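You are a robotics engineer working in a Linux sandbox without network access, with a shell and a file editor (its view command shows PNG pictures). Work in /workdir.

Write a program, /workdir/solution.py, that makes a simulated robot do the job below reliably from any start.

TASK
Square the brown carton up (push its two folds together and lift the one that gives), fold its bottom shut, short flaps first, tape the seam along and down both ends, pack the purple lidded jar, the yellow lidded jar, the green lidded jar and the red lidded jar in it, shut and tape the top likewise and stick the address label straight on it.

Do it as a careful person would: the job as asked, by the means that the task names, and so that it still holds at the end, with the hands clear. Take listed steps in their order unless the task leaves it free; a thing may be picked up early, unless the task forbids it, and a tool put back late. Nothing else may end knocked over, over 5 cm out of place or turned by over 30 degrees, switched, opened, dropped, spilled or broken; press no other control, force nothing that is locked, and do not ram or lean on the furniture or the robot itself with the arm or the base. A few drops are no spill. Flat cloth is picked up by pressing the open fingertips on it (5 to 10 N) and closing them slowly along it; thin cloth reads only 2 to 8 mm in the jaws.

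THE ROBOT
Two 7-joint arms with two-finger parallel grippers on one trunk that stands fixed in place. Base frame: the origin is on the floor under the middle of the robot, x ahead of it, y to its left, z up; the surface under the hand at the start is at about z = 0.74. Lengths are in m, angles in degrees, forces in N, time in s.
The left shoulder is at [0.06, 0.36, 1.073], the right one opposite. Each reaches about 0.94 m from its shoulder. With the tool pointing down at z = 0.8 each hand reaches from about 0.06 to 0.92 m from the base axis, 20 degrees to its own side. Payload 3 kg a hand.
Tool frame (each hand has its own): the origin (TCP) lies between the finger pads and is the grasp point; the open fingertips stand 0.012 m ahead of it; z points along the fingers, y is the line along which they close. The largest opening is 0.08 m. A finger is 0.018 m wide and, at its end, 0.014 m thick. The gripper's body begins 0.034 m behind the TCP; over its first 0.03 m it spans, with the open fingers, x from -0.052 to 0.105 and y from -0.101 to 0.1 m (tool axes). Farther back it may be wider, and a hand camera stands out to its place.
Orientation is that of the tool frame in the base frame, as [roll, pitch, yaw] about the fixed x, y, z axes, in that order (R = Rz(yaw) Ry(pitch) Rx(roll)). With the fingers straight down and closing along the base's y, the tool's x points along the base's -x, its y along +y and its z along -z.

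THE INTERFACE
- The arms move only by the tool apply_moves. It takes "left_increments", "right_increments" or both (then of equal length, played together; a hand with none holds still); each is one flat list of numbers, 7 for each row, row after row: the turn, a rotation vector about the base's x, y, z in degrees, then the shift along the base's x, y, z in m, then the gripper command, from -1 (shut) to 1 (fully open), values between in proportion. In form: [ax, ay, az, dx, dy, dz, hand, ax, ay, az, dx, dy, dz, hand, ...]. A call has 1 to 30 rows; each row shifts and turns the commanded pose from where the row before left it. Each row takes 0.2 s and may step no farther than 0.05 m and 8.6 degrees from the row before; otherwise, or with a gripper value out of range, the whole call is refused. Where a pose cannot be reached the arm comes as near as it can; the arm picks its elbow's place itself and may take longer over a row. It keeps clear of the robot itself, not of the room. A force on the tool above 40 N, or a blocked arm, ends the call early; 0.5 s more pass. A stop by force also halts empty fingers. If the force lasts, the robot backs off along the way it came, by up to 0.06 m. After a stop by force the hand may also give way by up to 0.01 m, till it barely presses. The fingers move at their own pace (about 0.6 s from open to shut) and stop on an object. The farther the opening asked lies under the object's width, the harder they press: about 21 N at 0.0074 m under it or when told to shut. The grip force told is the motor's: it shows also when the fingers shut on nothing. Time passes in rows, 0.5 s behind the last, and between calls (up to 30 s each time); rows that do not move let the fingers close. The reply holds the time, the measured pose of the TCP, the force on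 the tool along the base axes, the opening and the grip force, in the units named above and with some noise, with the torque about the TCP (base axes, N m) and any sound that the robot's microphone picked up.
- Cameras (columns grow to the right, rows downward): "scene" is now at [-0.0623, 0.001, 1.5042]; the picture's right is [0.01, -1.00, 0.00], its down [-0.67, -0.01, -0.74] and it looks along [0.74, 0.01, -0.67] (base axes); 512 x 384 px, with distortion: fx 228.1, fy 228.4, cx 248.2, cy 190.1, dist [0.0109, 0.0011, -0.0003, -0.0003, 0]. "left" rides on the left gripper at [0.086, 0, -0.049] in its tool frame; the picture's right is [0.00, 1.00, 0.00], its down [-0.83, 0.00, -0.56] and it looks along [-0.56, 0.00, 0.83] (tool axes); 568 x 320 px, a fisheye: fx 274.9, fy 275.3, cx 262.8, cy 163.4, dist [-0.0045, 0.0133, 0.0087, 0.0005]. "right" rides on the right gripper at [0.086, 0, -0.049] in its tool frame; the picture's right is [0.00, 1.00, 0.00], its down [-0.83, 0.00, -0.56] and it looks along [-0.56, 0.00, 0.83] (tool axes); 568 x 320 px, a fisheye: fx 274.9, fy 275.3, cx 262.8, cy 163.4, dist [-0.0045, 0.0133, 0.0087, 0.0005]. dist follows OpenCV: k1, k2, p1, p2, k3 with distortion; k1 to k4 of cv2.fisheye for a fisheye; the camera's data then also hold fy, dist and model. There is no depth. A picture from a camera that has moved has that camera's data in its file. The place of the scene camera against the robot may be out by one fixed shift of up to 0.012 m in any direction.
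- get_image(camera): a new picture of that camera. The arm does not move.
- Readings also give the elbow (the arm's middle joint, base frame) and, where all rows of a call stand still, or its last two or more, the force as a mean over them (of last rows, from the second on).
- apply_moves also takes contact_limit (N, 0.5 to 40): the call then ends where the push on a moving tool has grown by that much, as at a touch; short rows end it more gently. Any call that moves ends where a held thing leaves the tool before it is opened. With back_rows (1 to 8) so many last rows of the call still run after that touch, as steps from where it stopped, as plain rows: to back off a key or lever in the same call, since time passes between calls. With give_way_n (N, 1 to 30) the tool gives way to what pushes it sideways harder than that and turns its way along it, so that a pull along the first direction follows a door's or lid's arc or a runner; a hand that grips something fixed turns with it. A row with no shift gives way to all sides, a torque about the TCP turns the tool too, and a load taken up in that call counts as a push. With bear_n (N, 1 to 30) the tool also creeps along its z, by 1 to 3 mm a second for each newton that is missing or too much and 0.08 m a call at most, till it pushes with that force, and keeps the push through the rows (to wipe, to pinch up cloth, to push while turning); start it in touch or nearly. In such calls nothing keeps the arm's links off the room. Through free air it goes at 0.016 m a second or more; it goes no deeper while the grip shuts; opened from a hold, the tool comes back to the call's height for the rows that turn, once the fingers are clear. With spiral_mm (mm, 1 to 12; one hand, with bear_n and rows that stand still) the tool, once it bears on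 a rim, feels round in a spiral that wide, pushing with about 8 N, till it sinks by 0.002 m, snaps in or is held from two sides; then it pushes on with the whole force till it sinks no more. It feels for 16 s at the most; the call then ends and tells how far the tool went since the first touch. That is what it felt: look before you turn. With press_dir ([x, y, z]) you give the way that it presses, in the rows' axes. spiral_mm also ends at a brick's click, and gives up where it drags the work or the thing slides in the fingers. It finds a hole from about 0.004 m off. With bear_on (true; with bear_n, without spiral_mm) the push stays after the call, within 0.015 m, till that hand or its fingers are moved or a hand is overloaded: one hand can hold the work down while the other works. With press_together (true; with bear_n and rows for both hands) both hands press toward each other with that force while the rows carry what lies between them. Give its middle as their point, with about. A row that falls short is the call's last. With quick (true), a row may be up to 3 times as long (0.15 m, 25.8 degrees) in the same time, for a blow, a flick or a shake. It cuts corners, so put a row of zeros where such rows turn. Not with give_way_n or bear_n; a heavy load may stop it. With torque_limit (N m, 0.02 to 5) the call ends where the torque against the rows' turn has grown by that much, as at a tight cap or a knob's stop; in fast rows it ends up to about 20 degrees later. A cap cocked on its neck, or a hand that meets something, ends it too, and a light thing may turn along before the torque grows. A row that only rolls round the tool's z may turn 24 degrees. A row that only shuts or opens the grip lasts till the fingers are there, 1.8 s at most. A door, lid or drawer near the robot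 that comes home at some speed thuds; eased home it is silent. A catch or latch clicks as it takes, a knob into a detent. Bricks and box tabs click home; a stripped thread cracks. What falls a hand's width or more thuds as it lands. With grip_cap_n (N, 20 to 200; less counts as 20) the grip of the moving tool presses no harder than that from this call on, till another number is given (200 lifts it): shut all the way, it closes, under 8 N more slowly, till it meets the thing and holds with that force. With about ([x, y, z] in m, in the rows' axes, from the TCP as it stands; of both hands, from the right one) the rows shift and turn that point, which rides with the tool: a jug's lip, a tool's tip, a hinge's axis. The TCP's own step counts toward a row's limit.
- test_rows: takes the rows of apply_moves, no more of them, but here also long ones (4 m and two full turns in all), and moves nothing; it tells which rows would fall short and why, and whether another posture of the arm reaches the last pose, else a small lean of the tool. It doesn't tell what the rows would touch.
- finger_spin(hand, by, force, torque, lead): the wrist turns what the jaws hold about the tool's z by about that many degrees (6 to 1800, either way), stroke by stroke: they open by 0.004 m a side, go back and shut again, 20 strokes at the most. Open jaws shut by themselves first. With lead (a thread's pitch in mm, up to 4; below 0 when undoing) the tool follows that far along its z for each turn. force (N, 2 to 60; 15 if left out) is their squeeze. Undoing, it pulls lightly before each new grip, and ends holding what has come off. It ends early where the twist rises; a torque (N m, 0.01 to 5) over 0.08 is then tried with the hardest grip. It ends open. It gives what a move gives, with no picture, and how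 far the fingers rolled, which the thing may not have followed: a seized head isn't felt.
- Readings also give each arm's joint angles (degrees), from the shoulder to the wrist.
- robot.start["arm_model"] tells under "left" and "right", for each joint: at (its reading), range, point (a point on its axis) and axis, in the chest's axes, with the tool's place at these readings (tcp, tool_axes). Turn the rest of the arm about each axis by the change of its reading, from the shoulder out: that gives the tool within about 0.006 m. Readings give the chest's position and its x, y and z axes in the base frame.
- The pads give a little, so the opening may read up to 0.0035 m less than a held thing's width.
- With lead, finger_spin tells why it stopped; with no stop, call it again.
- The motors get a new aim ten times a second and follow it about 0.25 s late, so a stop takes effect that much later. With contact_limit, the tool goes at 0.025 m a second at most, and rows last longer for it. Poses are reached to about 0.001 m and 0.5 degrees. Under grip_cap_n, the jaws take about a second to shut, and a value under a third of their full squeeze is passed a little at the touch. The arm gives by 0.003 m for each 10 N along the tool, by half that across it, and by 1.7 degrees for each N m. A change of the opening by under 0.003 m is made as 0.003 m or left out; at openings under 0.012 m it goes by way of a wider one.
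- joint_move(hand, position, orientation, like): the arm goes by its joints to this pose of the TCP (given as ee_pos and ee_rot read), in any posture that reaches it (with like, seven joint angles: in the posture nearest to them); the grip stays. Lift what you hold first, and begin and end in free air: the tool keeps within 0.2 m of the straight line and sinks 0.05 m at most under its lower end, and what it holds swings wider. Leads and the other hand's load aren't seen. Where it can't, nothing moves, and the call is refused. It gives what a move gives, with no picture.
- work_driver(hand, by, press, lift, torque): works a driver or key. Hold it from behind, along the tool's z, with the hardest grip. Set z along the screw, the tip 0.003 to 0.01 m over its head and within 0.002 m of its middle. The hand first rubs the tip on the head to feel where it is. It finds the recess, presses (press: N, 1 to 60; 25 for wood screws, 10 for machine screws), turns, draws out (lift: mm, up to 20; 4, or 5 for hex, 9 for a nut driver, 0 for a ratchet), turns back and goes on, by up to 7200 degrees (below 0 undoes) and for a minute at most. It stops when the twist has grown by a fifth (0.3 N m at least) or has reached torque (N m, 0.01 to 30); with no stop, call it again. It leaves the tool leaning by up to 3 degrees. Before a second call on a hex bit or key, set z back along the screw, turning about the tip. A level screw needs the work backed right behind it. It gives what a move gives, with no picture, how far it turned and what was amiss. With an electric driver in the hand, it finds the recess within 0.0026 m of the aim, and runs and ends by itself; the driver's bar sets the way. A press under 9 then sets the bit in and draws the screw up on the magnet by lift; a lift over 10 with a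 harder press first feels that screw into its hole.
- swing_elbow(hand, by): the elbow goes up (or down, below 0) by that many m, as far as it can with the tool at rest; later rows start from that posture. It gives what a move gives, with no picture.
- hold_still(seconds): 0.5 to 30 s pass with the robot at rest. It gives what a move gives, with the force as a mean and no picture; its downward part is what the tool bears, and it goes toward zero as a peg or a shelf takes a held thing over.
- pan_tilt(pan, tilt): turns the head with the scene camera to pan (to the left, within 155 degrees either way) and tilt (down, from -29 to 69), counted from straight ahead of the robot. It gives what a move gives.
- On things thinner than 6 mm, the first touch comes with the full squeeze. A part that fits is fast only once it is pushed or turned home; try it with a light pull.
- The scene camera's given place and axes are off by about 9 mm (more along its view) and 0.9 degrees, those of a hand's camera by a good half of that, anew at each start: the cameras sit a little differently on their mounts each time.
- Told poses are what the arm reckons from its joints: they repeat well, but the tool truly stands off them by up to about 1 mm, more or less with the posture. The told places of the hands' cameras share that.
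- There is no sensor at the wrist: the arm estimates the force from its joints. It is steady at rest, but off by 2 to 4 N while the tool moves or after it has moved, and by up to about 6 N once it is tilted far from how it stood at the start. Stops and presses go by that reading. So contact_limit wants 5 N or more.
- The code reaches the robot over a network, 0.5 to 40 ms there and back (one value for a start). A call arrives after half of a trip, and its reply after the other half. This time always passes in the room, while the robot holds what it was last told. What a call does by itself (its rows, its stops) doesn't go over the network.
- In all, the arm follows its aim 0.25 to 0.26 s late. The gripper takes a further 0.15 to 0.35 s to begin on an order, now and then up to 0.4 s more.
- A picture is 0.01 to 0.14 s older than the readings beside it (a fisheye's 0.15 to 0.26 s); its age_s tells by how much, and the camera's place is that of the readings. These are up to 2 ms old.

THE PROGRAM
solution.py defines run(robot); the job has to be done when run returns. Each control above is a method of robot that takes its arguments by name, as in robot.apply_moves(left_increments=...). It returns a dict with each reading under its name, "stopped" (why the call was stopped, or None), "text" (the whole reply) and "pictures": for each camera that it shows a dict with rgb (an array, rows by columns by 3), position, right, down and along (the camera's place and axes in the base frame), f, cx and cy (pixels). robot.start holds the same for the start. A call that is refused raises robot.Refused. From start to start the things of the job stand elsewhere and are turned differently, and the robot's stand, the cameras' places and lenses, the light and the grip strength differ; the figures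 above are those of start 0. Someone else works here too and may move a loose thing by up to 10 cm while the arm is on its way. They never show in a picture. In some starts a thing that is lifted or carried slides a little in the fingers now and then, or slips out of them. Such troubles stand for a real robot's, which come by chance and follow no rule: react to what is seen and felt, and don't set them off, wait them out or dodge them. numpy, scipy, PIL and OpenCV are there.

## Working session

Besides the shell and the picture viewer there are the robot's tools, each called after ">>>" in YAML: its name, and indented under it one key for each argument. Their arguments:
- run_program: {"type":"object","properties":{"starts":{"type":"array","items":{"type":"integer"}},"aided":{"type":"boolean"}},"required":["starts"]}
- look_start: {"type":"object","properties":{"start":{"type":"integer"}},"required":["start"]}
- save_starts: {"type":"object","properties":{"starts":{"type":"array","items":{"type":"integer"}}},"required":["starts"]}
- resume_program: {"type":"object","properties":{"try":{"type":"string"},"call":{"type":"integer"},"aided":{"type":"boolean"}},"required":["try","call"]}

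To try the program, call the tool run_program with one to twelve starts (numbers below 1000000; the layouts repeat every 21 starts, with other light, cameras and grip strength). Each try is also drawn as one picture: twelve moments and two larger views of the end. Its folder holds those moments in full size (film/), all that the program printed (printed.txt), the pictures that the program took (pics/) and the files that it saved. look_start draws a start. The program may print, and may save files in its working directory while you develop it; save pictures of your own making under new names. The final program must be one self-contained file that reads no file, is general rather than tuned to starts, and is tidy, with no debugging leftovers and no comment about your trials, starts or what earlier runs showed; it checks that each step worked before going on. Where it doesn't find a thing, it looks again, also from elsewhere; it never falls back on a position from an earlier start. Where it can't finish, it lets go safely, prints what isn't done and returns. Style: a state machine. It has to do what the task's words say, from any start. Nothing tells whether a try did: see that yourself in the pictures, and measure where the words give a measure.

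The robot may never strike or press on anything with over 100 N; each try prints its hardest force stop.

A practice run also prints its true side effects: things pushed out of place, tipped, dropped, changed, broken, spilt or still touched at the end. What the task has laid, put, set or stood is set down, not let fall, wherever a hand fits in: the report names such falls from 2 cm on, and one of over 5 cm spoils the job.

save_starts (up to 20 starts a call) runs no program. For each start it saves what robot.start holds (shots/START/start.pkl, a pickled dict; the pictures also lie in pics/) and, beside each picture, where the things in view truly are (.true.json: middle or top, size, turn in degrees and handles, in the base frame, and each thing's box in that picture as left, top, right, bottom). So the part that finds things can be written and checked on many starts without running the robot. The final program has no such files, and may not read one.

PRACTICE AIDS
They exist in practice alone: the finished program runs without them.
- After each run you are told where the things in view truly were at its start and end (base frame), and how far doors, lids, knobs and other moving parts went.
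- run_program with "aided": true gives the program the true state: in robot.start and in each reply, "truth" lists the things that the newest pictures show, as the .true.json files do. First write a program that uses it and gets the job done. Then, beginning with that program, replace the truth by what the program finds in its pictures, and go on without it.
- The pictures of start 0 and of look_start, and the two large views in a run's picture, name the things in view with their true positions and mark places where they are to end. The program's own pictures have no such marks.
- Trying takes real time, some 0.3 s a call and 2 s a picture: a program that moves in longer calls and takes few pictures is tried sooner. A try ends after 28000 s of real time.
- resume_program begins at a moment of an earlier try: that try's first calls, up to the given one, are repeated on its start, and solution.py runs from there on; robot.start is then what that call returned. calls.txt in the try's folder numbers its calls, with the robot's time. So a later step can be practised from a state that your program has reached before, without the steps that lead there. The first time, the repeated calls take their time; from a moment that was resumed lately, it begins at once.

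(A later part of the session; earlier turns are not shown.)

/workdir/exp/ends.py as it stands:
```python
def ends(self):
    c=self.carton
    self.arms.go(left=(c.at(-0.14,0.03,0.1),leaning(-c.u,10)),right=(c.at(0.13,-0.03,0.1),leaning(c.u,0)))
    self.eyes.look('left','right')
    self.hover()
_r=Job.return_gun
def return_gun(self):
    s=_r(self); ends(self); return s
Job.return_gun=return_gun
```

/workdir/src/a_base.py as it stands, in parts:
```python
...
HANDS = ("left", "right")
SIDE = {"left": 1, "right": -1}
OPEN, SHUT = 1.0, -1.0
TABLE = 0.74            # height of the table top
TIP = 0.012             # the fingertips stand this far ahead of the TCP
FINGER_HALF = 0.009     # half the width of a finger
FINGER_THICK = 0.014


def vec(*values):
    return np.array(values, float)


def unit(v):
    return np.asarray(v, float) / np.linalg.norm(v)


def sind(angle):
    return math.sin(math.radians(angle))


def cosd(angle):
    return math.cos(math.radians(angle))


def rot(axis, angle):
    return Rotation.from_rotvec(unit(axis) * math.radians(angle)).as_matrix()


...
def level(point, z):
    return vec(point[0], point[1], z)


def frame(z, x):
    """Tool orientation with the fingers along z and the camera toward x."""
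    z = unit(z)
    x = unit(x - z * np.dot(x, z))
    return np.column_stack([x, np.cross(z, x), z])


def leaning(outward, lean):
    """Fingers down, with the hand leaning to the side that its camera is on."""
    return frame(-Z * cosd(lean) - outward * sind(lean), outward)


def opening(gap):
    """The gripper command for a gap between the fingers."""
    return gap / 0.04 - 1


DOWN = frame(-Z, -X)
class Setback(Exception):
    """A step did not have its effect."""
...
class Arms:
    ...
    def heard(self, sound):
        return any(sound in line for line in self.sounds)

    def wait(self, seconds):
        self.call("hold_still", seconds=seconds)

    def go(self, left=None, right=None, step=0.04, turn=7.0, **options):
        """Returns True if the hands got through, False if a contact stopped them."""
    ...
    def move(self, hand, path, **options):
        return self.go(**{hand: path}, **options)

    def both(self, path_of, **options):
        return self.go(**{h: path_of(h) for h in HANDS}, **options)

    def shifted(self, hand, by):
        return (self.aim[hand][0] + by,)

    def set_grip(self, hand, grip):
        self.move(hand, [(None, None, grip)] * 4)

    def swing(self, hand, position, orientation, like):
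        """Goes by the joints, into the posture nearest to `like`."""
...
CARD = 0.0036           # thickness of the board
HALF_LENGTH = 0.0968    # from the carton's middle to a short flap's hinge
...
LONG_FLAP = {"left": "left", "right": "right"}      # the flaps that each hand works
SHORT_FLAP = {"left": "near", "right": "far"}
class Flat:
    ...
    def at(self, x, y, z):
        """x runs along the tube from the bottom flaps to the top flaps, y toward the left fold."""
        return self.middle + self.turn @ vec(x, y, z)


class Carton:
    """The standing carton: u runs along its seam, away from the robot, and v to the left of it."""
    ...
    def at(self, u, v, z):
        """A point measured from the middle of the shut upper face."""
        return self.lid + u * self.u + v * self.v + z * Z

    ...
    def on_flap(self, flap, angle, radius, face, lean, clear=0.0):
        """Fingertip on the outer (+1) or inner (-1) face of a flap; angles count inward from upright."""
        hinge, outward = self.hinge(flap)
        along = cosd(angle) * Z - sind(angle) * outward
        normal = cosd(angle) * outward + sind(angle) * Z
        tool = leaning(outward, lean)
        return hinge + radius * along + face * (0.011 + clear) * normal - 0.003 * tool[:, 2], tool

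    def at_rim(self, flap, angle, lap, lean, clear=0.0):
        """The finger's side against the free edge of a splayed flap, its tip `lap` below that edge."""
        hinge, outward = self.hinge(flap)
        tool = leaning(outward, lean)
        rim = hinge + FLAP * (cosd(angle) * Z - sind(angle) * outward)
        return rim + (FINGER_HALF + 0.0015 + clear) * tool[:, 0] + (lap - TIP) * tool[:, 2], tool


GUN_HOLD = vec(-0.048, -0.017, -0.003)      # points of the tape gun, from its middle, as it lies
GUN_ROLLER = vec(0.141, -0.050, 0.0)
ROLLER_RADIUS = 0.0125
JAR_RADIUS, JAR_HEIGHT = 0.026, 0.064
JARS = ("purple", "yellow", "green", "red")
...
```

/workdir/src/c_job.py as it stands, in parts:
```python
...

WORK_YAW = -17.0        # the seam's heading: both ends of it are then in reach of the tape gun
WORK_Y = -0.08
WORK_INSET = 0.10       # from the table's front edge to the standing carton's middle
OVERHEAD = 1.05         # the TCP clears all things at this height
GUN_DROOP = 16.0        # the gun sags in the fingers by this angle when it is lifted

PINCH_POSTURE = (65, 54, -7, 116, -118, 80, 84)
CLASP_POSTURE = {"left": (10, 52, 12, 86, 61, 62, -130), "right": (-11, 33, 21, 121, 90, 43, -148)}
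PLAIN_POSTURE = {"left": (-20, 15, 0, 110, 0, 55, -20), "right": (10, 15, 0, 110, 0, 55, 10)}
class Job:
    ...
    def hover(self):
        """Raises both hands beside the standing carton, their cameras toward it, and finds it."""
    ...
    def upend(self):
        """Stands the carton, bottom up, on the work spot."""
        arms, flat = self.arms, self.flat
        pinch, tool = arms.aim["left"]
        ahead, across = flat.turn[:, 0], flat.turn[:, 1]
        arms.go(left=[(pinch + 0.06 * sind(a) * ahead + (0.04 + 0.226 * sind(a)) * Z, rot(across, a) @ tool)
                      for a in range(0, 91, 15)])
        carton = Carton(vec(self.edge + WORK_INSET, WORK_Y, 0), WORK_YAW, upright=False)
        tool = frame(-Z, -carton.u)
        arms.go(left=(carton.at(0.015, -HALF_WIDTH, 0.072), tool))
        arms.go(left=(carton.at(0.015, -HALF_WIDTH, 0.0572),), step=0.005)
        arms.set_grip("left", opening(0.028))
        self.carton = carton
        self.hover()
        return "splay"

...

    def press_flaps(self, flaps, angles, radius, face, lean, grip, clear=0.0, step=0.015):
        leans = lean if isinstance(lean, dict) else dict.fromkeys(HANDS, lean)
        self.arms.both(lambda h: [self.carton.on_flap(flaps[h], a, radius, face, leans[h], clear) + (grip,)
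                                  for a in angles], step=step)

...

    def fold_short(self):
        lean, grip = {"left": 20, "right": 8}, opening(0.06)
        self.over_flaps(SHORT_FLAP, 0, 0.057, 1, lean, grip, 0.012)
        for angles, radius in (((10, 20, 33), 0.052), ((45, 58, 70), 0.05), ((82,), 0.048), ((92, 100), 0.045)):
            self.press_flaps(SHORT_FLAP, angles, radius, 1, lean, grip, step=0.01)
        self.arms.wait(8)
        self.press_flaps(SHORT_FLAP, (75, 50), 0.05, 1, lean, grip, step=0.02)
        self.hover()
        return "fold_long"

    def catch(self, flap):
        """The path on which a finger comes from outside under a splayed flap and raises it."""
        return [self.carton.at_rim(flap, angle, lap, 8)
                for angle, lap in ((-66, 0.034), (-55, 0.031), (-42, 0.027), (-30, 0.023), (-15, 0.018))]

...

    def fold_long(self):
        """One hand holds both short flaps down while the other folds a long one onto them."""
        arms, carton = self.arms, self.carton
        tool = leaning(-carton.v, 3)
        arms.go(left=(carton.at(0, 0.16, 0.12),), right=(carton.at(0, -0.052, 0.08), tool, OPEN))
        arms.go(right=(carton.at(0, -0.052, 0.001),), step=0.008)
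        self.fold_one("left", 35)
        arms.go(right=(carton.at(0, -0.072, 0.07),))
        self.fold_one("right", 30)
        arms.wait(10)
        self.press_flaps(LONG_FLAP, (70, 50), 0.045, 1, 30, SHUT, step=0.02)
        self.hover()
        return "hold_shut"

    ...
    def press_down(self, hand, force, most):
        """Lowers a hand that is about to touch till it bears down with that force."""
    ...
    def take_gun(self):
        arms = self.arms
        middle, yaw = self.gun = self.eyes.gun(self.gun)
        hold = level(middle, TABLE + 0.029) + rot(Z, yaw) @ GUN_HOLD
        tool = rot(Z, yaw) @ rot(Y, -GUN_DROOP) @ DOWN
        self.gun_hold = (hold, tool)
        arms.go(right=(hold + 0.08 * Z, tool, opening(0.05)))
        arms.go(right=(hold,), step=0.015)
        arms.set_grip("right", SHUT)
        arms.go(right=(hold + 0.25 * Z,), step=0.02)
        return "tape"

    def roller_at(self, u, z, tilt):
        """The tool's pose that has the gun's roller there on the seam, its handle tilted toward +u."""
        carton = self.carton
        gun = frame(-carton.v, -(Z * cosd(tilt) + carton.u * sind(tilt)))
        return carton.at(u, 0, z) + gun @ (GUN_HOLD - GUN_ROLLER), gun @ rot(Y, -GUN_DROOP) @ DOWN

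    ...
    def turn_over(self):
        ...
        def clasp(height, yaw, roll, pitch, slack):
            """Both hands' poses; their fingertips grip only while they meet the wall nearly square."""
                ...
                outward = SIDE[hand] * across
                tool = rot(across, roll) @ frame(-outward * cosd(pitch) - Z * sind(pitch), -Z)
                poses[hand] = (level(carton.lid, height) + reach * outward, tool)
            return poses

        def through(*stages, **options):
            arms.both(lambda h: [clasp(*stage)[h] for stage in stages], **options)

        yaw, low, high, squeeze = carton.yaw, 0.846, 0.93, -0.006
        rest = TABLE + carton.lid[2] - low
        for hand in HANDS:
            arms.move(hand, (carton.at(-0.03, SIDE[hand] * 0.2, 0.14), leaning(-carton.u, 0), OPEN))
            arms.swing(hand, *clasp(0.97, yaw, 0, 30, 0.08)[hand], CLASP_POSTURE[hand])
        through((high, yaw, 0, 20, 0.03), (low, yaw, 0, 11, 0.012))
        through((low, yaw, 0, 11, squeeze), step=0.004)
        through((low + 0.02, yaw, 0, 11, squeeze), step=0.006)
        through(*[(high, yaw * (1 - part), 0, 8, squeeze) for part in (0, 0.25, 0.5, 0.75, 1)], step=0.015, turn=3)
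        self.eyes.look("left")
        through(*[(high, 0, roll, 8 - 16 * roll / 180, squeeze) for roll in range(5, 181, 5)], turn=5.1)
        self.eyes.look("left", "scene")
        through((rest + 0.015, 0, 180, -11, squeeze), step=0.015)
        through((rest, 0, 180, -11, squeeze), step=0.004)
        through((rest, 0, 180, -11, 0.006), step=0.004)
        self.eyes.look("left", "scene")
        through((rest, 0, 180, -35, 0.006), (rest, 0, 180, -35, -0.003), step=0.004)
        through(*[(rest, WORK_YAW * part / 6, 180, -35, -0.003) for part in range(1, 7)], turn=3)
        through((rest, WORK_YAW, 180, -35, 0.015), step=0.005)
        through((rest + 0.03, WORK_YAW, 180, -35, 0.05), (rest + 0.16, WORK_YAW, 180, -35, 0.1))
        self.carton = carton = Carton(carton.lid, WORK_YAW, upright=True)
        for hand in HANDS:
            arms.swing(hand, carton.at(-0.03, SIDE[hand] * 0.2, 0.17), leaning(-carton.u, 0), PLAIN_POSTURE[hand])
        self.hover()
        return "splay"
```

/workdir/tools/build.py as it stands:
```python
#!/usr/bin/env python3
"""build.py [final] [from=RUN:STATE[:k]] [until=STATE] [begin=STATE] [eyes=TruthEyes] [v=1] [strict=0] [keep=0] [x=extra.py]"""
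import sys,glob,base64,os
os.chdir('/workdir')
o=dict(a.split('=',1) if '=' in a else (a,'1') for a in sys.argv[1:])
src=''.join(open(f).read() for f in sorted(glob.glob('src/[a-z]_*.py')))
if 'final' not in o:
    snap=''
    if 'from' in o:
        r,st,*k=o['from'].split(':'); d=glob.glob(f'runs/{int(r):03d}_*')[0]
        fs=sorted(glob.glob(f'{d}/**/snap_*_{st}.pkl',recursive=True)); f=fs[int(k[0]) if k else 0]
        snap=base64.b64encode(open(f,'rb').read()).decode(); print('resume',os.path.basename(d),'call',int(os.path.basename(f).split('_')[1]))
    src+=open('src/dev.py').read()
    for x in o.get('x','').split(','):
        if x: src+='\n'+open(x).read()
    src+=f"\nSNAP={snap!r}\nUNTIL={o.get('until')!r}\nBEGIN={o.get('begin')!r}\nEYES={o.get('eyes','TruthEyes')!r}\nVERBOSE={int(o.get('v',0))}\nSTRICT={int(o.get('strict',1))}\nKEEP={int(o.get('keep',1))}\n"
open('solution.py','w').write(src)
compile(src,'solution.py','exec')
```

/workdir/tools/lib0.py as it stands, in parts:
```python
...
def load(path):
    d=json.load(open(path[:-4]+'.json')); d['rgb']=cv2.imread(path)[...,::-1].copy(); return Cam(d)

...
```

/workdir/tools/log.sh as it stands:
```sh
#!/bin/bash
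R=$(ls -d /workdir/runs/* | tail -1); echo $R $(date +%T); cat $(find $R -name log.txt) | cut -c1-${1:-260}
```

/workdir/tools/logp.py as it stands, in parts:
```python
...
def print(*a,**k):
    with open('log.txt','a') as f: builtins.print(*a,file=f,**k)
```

```bash
cd /workdir; python3 - <<'E'
import re
s=open('src/c_job.py').read()
s=s.replace('WORK_YAW = -17.0 ','WORK_YAW = -6.0  ').replace('WORK_Y = -0.08','WORK_Y = -0.075').replace('WORK_INSET = 0.10 ','WORK_INSET = 0.095')
a=s.index('    def press_flaps('); b=s.index('    def fold_short(')
s=s[:a]+'''    def press_flaps(self, flaps, angles, radius, face, lean, grip, step=0.015):
        """Takes both hands' fingertips along with their flaps; a pair gives left's and right's value."""
        self.arms.both(lambda h: [self.carton.on_flap(flaps[h], of(h, a), radius, face, of(h, lean)) + (grip,)
                                  for a in angles], step=step)

    def over_flaps(self, goal_of, grip):
        """Brings both hands over their goals beside the flaps and lowers them."""
        height = self.carton.lid[2] + 0.11
        self.arms.both(lambda h: (level(goal_of(h)[0], height), goal_of(h)[1], grip))
        self.arms.both(goal_of, step=0.02)

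    def bend_out(self, flaps, lean, farthest):
        self.over_flaps(lambda h: self.carton.on_flap(flaps[h], 0, 0.055, -1, of(h, lean), 0.005), SHUT)
        for angle, share in ((-20, 0.75), (-45, 0.25), (-70, 0), (-90, 0)):
            self.press_flaps(flaps, (angle + 10, angle), 0.052, -1, share * vec(*lean), SHUT)
        self.press_flaps(flaps, [(vec(*farthest) - 90) / 2, farthest], 0.052, -1, 0, SHUT)
        self.arms.wait(8)
        self.press_flaps(flaps, (-90, -70, -45), 0.052, -1, 0, SHUT, step=0.02)
        self.hover()

    def splay_long(self):
        """Bends the long flaps outward, out of the way of the short ones and of the hand that packs."""
        upright = self.carton.upright
        self.bend_out(LONG_FLAP, (20, 20), (-118, -118) if upright else (-90, -90))
        return "splay_short" if upright else "fold_short"

    def splay_short(self):
        self.bend_out(SHORT_FLAP, (20, 8), (-125, -102))
        return "take_jar"

'''+s[b:]
a=s.index('    def fold_short('); b=s.index('    def fold_long(')
s=s[:a]+'''    def catch(self, flap, lean):
        """The path on which a finger comes from outside against a splayed flap's edge and raises it."""
        return [self.carton.at_rim(flap, angle, lap, lean)
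                for angle, lap in ((-85, 0.04), (-66, 0.034), (-55, 0.031), (-42, 0.027), (-30, 0.023), (-15, 0.018))]

    def raise_short(self):
        carton, lean = self.carton, (20, -3)
        self.over_flaps(lambda h: carton.at_rim(SHORT_FLAP[h], -85, 0.04, of(h, lean), 0.007), SHUT)
        self.arms.both(lambda h: self.catch(SHORT_FLAP[h], of(h, lean)), step=0.01)
        self.press_flaps(SHORT_FLAP, (0, 20, 35, 50), 0.052, 1, (20, 8), SHUT, step=0.01)
        self.arms.wait(3)
        self.press_flaps(SHORT_FLAP, (30, 10, -10), 0.055, 1, (20, 5), SHUT)
        self.hover()
        return "fold_short"

    def fold_short(self):
        lean, grip = (20, 6), opening(0.06)
        self.over_flaps(lambda h: self.carton.on_flap(SHORT_FLAP[h], min(0, self.carton.flaps[SHORT_FLAP[h]]),
                                                      0.057, 1, of(h, lean), 0.012), grip)
        for angles, radius in (((10, 20, 33), 0.052), ((45, 58, 70), 0.05), ((82,), 0.048), ((92, 100), 0.045)):
            self.press_flaps(SHORT_FLAP, angles, radius, 1, lean, grip, step=0.01)
        self.arms.wait(8)
        self.press_flaps(SHORT_FLAP, (75, 50), 0.05, 1, lean, grip, step=0.02)
        self.hover()
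        return "fold_long"

    def fold_one(self, hand, most_lean):
        arms, carton, flap = self.arms, self.carton, LONG_FLAP[hand]
        start, tool = carton.at_rim(flap, -85, 0.04, 14, 0.007)
        arms.move(hand, (level(start, carton.lid[2] + 0.08), tool, SHUT))
        arms.move(hand, (start,), step=0.02)
        arms.move(hand, self.catch(flap, 14), step=0.01)
        for angle, radius, share in ((0, 0.055, 0.4), (24, 0.05, 0.6), (36, 0.05, 0.72), (50, 0.048, 0.86),
                                     (65, 0.046, 1), (80, 0.045, 1), (90, 0.045, 1)):
            arms.move(hand, carton.on_flap(flap, angle, radius, 1, share * most_lean), step=0.008)

'''+s[b:]
s=s.replace('return "splay"','return "splay_long"')
s=s.replace('self.fold_one("left", 35)','self.fold_one("left", 38)').replace('self.fold_one("right", 30)','self.fold_one("right", 34)').replace('(70, 50), 0.045, 1, 30, SHUT','(70, 50), 0.045, 1, 34, SHUT')
a=s.index('    def roller_at('); b=s.index('    def return_gun(')
s=s[:a]+'''    def roller_at(self, u, z, tilt, twist=0.0):
        """The tool's pose that has the gun's roller there on the seam, its handle tilted toward +u."""
        carton = self.carton
        gun = frame(-carton.v, -(Z * cosd(tilt) + carton.u * sind(tilt)))
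        return carton.at(u, 0, z) + gun @ (GUN_HOLD - GUN_ROLLER), gun @ rot(Y, -GUN_DROOP) @ DOWN @ rot(Z, twist)

    def roll(self, *places, step=0.005):
        self.arms.go(right=[self.roller_at(*place) for place in places], step=step, turn=3)

    def tape_far_end(self):
        """Starts the tape on the far wall; twisting the handle in the jaws is what presses the roller on."""
        arms = self.arms
        twist = max(6.0, 17 - 1.1 * (arms.reading["right_gripper_force"] - 21))
        arms.go(right=(vec(0.65, -0.32, 1.12), self.roller_at(0, 0, 15)[1]))
        arms.go(right=[self.roller_at(AT_WALL + 0.02, 0.04, 5), self.roller_at(AT_WALL + 0.012, -0.05, 5)], step=0.03)
        for more in (0, 6):
            self.roll((AT_WALL - 0.003, -0.05, 5), (AT_WALL - 0.003, -0.05, 5, twist + more))
            arms.sounds.clear()
            self.roll((AT_WALL - 0.003, -0.002, 5, twist + more + 7))
            if arms.heard("rip"):
                break
            self.roll((AT_WALL + 0.003, -0.002, 5), (AT_WALL + 0.003, -0.045, 5))
        else:
            raise Setback("the tape does not stick")
        self.roll((AT_WALL - 0.003, 0.016, 5), (AT_WALL - 0.005, 0.032, 5), (0.088, 0.032, 3))
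        return "tape_seam"

    def tape_seam(self):
        arms, carton = self.arms, self.carton
        self.roll((0.088, 0.008, 3), step=0.003)
        self.roll((0.02, 0.008, 3))
        tool = leaning(carton.v, 40)
        rim = carton.at(0.02, 0.055, 0) - tool @ vec(FINGER_HALF, 0, TIP)
        arms.go(left=arms.shifted("left", 0.02 * Z), step=0.01)
        arms.go(left=[arms.shifted("left", 0.05 * Z), (carton.at(-0.1, 0.12, 0.08), rot(Z, -45) @ arms.aim["left"][1]),
                      (rim + 0.05 * Z + 0.04 * carton.v, tool), (rim + 0.008 * Z,)])
        self.press_down("left", 22, 0.035)
        self.roll((-0.02, 0.008, -4), (-0.06, 0.008, -15), (-0.094, 0.008, -28), step=0.006)
        return "tape_near_end"

    def tape_near_end(self):
        """Rolls down the near wall, pressing till the jaws just give, and breaks the tape off."""
        arms, carton = self.arms, self.carton
        self.roll((-0.106, 0.008, -42), (-AT_WALL - 0.003, 0.003, -60), (-AT_WALL - 0.003, -0.008, -78), step=0.008)
        gap, force = arms.gap("right"), arms.force("right") @ carton.u
        for depth in np.arange(0.001, 0.014, 0.002):
            self.roll((depth - AT_WALL, -0.008, -78))
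            if arms.gap("right") > gap + 0.0004 or force - arms.force("right") @ carton.u > 9:
                break
        self.roll((depth + 0.002 - AT_WALL, -0.052, -78))
        arms.sounds.clear()
        self.roll((-AT_WALL - 0.02, -0.052, -70), (-AT_WALL - 0.04, -0.03, -50), (-AT_WALL - 0.04, 0.07, -25), step=0.012)
        if not arms.heard("snap"):
            raise Setback("the tape has not parted")
        arms.go(left=arms.shifted("left", 0.02 * Z), step=0.01)
        arms.go(left=(carton.at(0, 0.16, 0.14), leaning(carton.v, 10)))
        return "return_gun"

'''+s[b:]
s=s.replace('return "tape"','return "tape_far_end"')
a=s.index('        yaw, low, high, squeeze')
s=s[:a]+'''        yaw, low, high, squeeze = carton.yaw, 0.846, 0.93, -0.006
        rest = TABLE + carton.lid[2] - low + 0.002
        for hand in HANDS:
            arms.move(hand, (carton.at(-0.03, SIDE[hand] * 0.2, 0.14), leaning(-carton.u, 0), OPEN))
            arms.swing(hand, *clasp(0.97, yaw, 0, 30, 0.08)[hand], CLASP_POSTURE[hand])
        through((high, yaw, 0, 20, 0.03), (low, yaw, 0, 11, 0.012))
        through((low, yaw, 0, 11, squeeze), step=0.004)
        through((low + 0.02, yaw, 0, 11, squeeze), step=0.006)
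        through((high, yaw, 0, 8, squeeze), step=0.015, turn=3)
        through(*[(high, yaw, roll, 8 - 16 * roll / 180, squeeze) for roll in range(5, 181, 5)], turn=5.1)
        through((rest + 0.015, yaw, 180, -11, squeeze), step=0.015)
        through((rest, yaw, 180, -11, squeeze), step=0.004)
        through((rest, yaw, 180, -11, 0.01), step=0.004)
        through((rest + 0.03, yaw, 180, -30, 0.03), (rest + 0.16, yaw, 180, -35, 0.1))
        self.carton = carton = Carton(carton.lid, yaw, upright=True)
        for hand in HANDS:
            arms.swing(hand, carton.at(-0.03, SIDE[hand] * 0.2, 0.17), leaning(-carton.u, 0), PLAIN_POSTURE[hand])
        self.hover()
        return "splay_long"

    # ---- packing

    def take_jar(self):
        """Pinches the next jar by its lid; the hand tips forward where the jar is too far for it upright."""
        arms, colour = self.arms, JARS[len(self.packed)]
        arms.go(left=(vec(0.68, 0.24, 0.98), DOWN, OPEN), right=(vec(0.55, -0.33, 1.0), DOWN))
        jar = self.eyes.jar(colour)
        away = level(jar - SHOULDER["left"], 0)
        tip = math.degrees(math.asin(np.clip((np.linalg.norm(away) - UPRIGHT_REACH) / WRIST, 0, 0.6)))
        tool = leaning(-unit(away), tip)
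        hold = level(jar, JAR_TOP + TIP - JAR_PINCH)
        arms.go(left=(hold + 0.03 * Z, tool, opening(0.068)))
        arms.go(left=(hold,), step=0.01)
        arms.set_grip("left", SHUT)
        arms.go(left=(hold + 0.03 * Z,), step=0.01)
        arms.go(left=(level(hold - 0.03 * unit(away), 0.96),), step=0.025)
        self.jar_foot = tool.T @ (level(jar, JAR_TOP - JAR_HEIGHT) - hold)
        return "put_jar"

    def put_jar(self):
        arms, carton = self.arms, self.carton
        u, v = JAR_PLACES[len(self.packed)]
        tool = leaning(-np.sign(v) * carton.v, 0)
        place = level(carton.at(u, v, 0), TABLE + 2 * CARD) - tool @ self.jar_foot
        arms.go(left=(level(place, 0.96), tool), step=0.025)
        arms.go(left=(place + 0.03 * Z,), step=0.015)
        for h in (0.02, 0.012, 0.008, 0.004, 0.002, 0.0):
            arms.go(left=(place + h * Z,), step=0.004)
        arms.set_grip("left", opening(0.06))
        arms.go(left=(place + 0.05 * Z,), step=0.01)
        self.packed.append(JARS[len(self.packed)])
        self.hover()
        return "take_jar" if len(self.packed) < len(JARS) else "raise_short"
'''
s=s.replace('''PINCH_POSTURE =''','''AT_WALL = HALF_LENGTH + CARD / 2 + ROLLER_RADIUS    # where the roller touches an end wall
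JAR_PINCH = 0.008       # the fingers take this much of a lid, so that the hand stays above the carton's rim
JAR_PLACES = ((-0.04, -0.031), (-0.04, 0.031), (0.033, -0.031), (0.033, 0.031))

PINCH_POSTURE =''',1)
open('src/c_job.py','w').write(s)
s=open('src/a_base.py').read()
s=s.replace('''FINGER_THICK = 0.014
''','''FINGER_THICK = 0.014
WRIST = 0.207           # from the TCP to the wrist
UPRIGHT_REACH = 0.788   # from the shoulder, with the fingers straight down
SHOULDER = {h: np.array([0.06, SIDE[h] * 0.36, 1.073]) for h in HANDS}
''')
s=s.replace('''def opening(gap):''','''def of(hand, value):
    """A hand's value out of a pair for left and right, or the one value that both share."""
    return value if np.isscalar(value) else value[HANDS.index(hand)]


def opening(gap):''')
s=s.replace('JAR_RADIUS, JAR_HEIGHT = 0.026, 0.064','JAR_RADIUS, JAR_HEIGHT, JAR_TOP = 0.026, 0.064, 0.814')
open('src/a_base.py','w').write(s)
E
ls runs/032_*/snap*; tools/build.py from=32:upend until=turn_over x=exp/ends.py
```

```text
runs/032_start0/snap_0043_crease.pkl
runs/032_start0/snap_0052_upend.pkl
runs/032_start0/snap_0060_splay.pkl
runs/032_start0/snap_0072_fold_short.pkl
runs/032_start0/snap_0084_fold_long.pkl
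runs/032_start0/snap_0113_hold_shut.pkl
runs/032_start0/snap_0118_take_gun.pkl
runs/032_start0/snap_0124_tape.pkl
runs/032_start0/snap_0169_return_gun.pkl
runs/032_start0/snap_0180_turn_over.pkl
resume 032_start0 call 52
```

```bash
cd /workdir; tools/build.py from=32:upend until=fetch_label x=exp/ends.py
```

```text
resume 032_start0 call 52
```

>>> resume_program:
  try: "032_start0"
  call: 52
  aided: true

```text
start 0: the program ran to its end; ended at 130 s after 28 calls; force stops 0; side effects: jam carton left bottom is still touched; jam carton right bottom is still touched; picture: runs/044_start0/film.png
truly, at the start (base frame, m): brown carton middle [0.713, 0.023, 0.742], turned -82.0 degrees; purple lidded jar middle [0.771, 0.291, 0.782], turned -103.0 degrees; brown carton inside top [0.669, 0.017, 0.813], turned -82.0 degrees; yellow lidded jar middle [0.763, 0.201, 0.782], turned -85.0 degrees; green lidded jar middle [0.857, 0.283, 0.782], turned -90.0 degrees; red lidded jar middle [0.849, 0.193, 0.782], turned -107.0 degrees; address label middle [0.826, -0.281, 0.815], turned -85.0 degrees; brown carton back bottom flap middle [0.646, -0.127, 0.751], turned to 0.0 degrees (shut 90.0, open 0.0); brown carton back wall middle [0.732, -0.115, 0.751], turned to 178.0 degrees (shut 90.0, open 0.0); label feeder middle [0.852, -0.278, 0.777], turned -85.0 degrees; brown carton back top flap middle [0.817, -0.104, 0.751], turned to 0.0 degrees (shut 90.0, open 0.0); brown carton front bottom flap middle [0.627, 0.012, 0.742], turned to 0.0 degrees (shut 90.0, open 0.0); red tape gun middle [0.762, -0.451, 0.769], turned 14.0 degrees; brown carton left bottom flap middle [0.628, 0.037, 0.748], turned to 0.0 degrees (shut 90.0, open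 0.0)
truly, at the end (base frame, m): brown carton middle [0.647, -0.151, 0.862], turned -4.0 degrees; purple lidded jar middle [0.771, 0.291, 0.782], turned -103.0 degrees; yellow lidded jar middle [0.763, 0.201, 0.782], turned -85.0 degrees; green lidded jar middle [0.857, 0.283, 0.782], turned -90.0 degrees; red lidded jar middle [0.849, 0.193, 0.782], turned -107.0 degrees; address label middle [0.826, -0.281, 0.815], turned -85.0 degrees; brown carton left bottom flap middle [0.58, -0.075, 0.938], turned to 35.4 degrees (shut 90.0, open 0.0); brown carton right bottom flap middle [0.728, -0.084, 0.934], turned to 43.4 degrees (shut 90.0, open 0.0); brown carton left wall middle [0.559, -0.073, 0.862], turned to 87.3 degrees (shut 90.0, open 0.0); brown carton right wall middle [0.752, -0.087, 0.861], turned to 87.3 degrees (shut 90.0, open 0.0); brown carton front bottom flap middle [0.645, -0.18, 0.934], turned to -52.3 degrees (shut 90.0, open 0.0); brown carton back bottom flap middle [0.666, 0.019, 0.935], turned to -51.5 degrees (shut 90.0, open 0.0); brown carton back wall middle [0.664, -0.009, 0.862], turned to 92.7 degrees (shut 90.0, open 0.0); brown carton left top flap middle [0.559, -0.073, 0.78], turned to 0.0 degrees (shut 90.0, open 0.0); brown carton right top flap middle [0.752, -0.087, 0.779], turned to -0.0 degrees (shut 90.0, open 0.0); brown carton back top flap middle [0.664, -0.009, 0.775], turned to 0.1 degrees (shut 90.0, open 0.0)
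truly, parts that move: brown carton back bottom flap turns from 90 (shut) to 0 (open) degrees: 0 at the start, -88.4 to 0 on the way, -51.5 at the end; brown carton back wall turns from 90 (shut) to 0 (open) degrees: 178 at the start, 47.6 to 178 on the way, 92.7 at the end; brown carton back top flap turns from 90 (shut) to 0 (open) degrees: 0 at the start, -0.2 to 0.6 on the way, 0.1 at the end; brown carton front bottom flap turns from 90 (shut) to 0 (open) degrees: 0 at the start, -89.6 to 0.3 on the way, -52.3 at the end; brown carton left bottom flap turns from 90 (shut) to 0 (open) degrees: 0 at the start, 0 to 35.4 on the way, 35.4 at the end; brown carton right bottom flap turns from 90 (shut) to 0 (open) degrees: -0 at the start, -0 to 43.4 on the way, 43.4 at the end; brown carton left wall turns from 90 (shut) to 0 (open) degrees: 23.5 at the start, 23.4 to 132.4 on the way, 87.3 at the end; brown carton right wall turns from 90 (shut) to 0 (open) degrees: 23.5 at the start, 23.4 to 132.4 on the way, 87.3 at the end
```

```bash
cd /workdir; tools/log.sh 200
```

```text
/workdir/runs/044_start0 23:33:41
== upend (after call 52)
53 t90 upend:385 |L [566,-14,1008] F[-1.0,1.6,-4.4] g3.4
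54 t93 upend:389 |L [653,-149,985] F[0.0,1.7,-3.2] g3.4
55 t94 upend:390 |L [653,-148,971] F[0.4,1.2,-1.3] g3.4
56 t96 upend:391 |L [653,-148,971] F[0.1,1.4,-1.6] g28.3
57 t97 hover:298 |L [654,-148,1054] F[1.2,0.8,-2.9] g28.3 |R [550,-441,1053] F[-1.1,-1.8,-2.0] g0.0
58 t100 hover:299 |L [625,16,1054] F[1.8,0.0,-2.4] g80.1 |R [606,-164,1052] F[0.6,-1.2,0.1] g80.1
   CARTON [653.5, -79.0, 861.0] yaw -5.9 skew -6.6 tilt 90 {'left': 0, 'right': -1, 'near': 0, 'far': 0}
== splay_long (after call 60)
61 t103 over_flaps:406 |L [660,-23,1023] F[1.8,1.0,-2.5] g0.0 |R [648,-138,1023] F[0.6,-0.9,-1.0] g0.0
62 t104 over_flaps:407 |L [660,-24,969] F[1.0,0.2,-0.2] g0.0 |R [648,-137,969] F[-0.2,-0.6,3.0] g0.0
63 t105 press_flaps:400 |L [661,-3,969] F[-1.6,-6.4,-1.4] g0.0 |R [645,-158,967] F[1.9,6.5,1.4] g0.0
64 t106 press_flaps:400 |L [664,20,962] F[-0.6,-3.8,0.1] g0.0 |R [643,-180,960] F[0.1,4.4,5.3] g0.0
65 t107 press_flaps:400 |L [666,34,945] F[-1.1,-3.3,0.2] g0.0 |R [641,-195,944] F[3.1,4.0,2.3] g0.0
66 t108 press_flaps:400 |L [667,42,928] F[1.1,-3.1,1.7] g0.0 |R [641,-203,927] F[1.5,2.1,5.3] g0.0
67 t109 press_flaps:400 |L [667,43,928] F[1.1,-2.7,1.3] g0.0 |R [641,-203,926] F[0.7,1.5,5.4] g0.0
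68 t117 bend_out:414 |L [667,43,927] F[1.2,-2.2,1.4] g0.0 |R [641,-203,926] F[0.9,1.1,4.9] g0.0
69 t119 press_flaps:400 |L [665,20,959] F[1.3,1.7,-4.5] g0.0 |R [643,-181,958] F[0.5,-1.7,-0.2] g0.0
70 t120 hover:298 |L [665,20,1052] F[-0.3,0.9,-1.7] g0.0 |R [643,-181,1052] F[2.1,-0.8,-0.5] g0.0
71 t121 hover:299 |L [634,12,1053] F[0.6,1.5,-2.0] g80.1 |R [614,-168,1052] F[-0.8,-2.2,0.3] g79.8
   CARTON [652.5, -82.5, 861.0] yaw -6.8 skew -4.8 tilt 90 {'left': -52, 'right': -52, 'near': 0, 'far': 0}
== fold_short (after call 73)
74 t124 over_flaps:406 |L [534,-69,1024] F[1.8,0.3,-0.4] g60.1 |R [772,-98,1023] F[0.7,-1.7,0.6] g59.8
75 t125 over_flaps:407 |L [534,-69,968] F[1.4,-0.2,-1.9] g60.1 |R [772,-98,967] F[0.6,-0.8,0.6] g59.8
76 t127 press_flaps:400 |L [573,-75,961] F[-4.8,1.3,-1.1] g60.1 |R [731,-94,962] F[4.9,-2.2,2.9] g59.8
77 t130 press_flaps:400 |L [575,-75,960] F[-3.6,2.0,-1.8] g60.1 |R [726,-92,958] F[3.3,0.1,3.4] g60.1 >> left hand out of reach, approached as far as the arm can: row 1 (row 1: the arm would meet the 
SETBACK fold_short the left hand fell short of its aim
```

```bash
cd /workdir; grep "would meet" runs/044_*/log.txt; grep -h "would meet" runs/*/log.txt | cut -c1-400 | head; python3 - <<'E'
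import pickle
for n in (59,72):
    r=pickle.load(open(f'/workdir/runs/044_start0/view_{n:04d}.pkl','rb')); print(r['reading']['left_joint angles'],r['reading']['left_elbow'],r['reading']['right_joint angles'],r['reading']['right_elbow'])
E
ls runs/044_*/film runs/044_*/pics | tail -30
```

```text
77 t130 press_flaps:400 |L [575,-75,960] F[-3.6,2.0,-1.8] g60.1 |R [726,-92,958] F[3.3,0.1,3.4] g60.1 >> left hand out of reach, approached as far as the arm can: row 1 (row 1: the arm would meet the other arm; short by 0.003 m and 0.0 degrees)
off left 0.0364 ["left hand out of reach, approached as far as the arm can: row 21 (row 21: the arm would meet the robot's body; short by 0.014 m and 4.0 degrees)"]
off left 0.0705 ["left hand out of reach, approached as far as the arm can: row 1 (row 1: the arm would meet the robot's body; short by 0.013 m and 2.0 degrees)"]
off right 0.0304 ["right hand out of reach, approached as far as the arm can: row 2 (row 2: the arm would meet the robot's body; short by 0.003 m and 1.0 degrees)"]
off right 0.0428 ["right hand out of reach, approached as far as the arm can: row 1 (row 1: the arm would meet the robot's body; short by 0.005 m and 1.0 degrees)"]
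off right 0.0666 ["right hand out of reach, approached as far as the arm can: row 1 (row 1: the arm would meet the robot's body; short by 0.006 m and 1.0 degrees)"]
off right 0.0862 ["right hand out of reach, approached as far as the arm can: row 1 (row 1: the arm would meet the robot's body; short by 0.006 m and 1.0 degrees)"]
off right 0.0614 ["right hand out of reach, approached as far as the arm can: row 1 (row 1: the arm would meet the robot's body; short by 0.006 m and 0.0 degrees)"]
off right 0.053 ["right hand out of reach, approached as far as the arm can: row 1 (row 1: the arm would meet the robot's body; short by 0.005 m and 1.0 degrees)"]
off right 0.0529 ["right hand out of reach, approached as far as the arm can: row 1 (row 1: the arm would meet the robot's body; short by 0.005 m and 1.0 degrees)"]
77 t130 press_flaps:400 |L [575,-75,960] F[-3.6,2.0,-1.8] g60.1 |R [726,-92,958] F[3.3,0.1,3.4] g60.1 >> left hand out of reach, approached as far as the arm can: row 1 (row 1: the arm would meet the other arm; short by 0.003 m and 0.0 degrees)
[23.3, 19.6, 8.0, 95.4, 2.0, 63.0, -65.9] [0.223, 0.2771, 1.343] [14.1, 5.3, 4.7, 115.4, 4.7, 57.1, -67.7] [0.1659, -0.3267, 1.3799]
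[24.1, 21.4, 7.1, 92.9, 2.0, 63.9, -66.0] [0.231, 0.2728, 1.3368] [16.0, 6.5, 2.0, 113.7, 4.9, 57.7, -68.3] [0.1722, -0.325, 1.378]
runs/044_start0/film:
00_40s.png
01_46s.png
02_51s.png
03_56s.png
04_81s.png
05_90s.png
06_101s.png
07_106s.png
08_117s.png
09_124s.png
10_130s.png
11_130s.png

runs/044_start0/pics:
074_left.json
074_left.png
075_right.json
075_right.png
090_left.json
090_left.png
091_right.json
091_right.png
097_left.json
097_left.png
098_right.json
098_right.png
099_scene.json
099_scene.png
```

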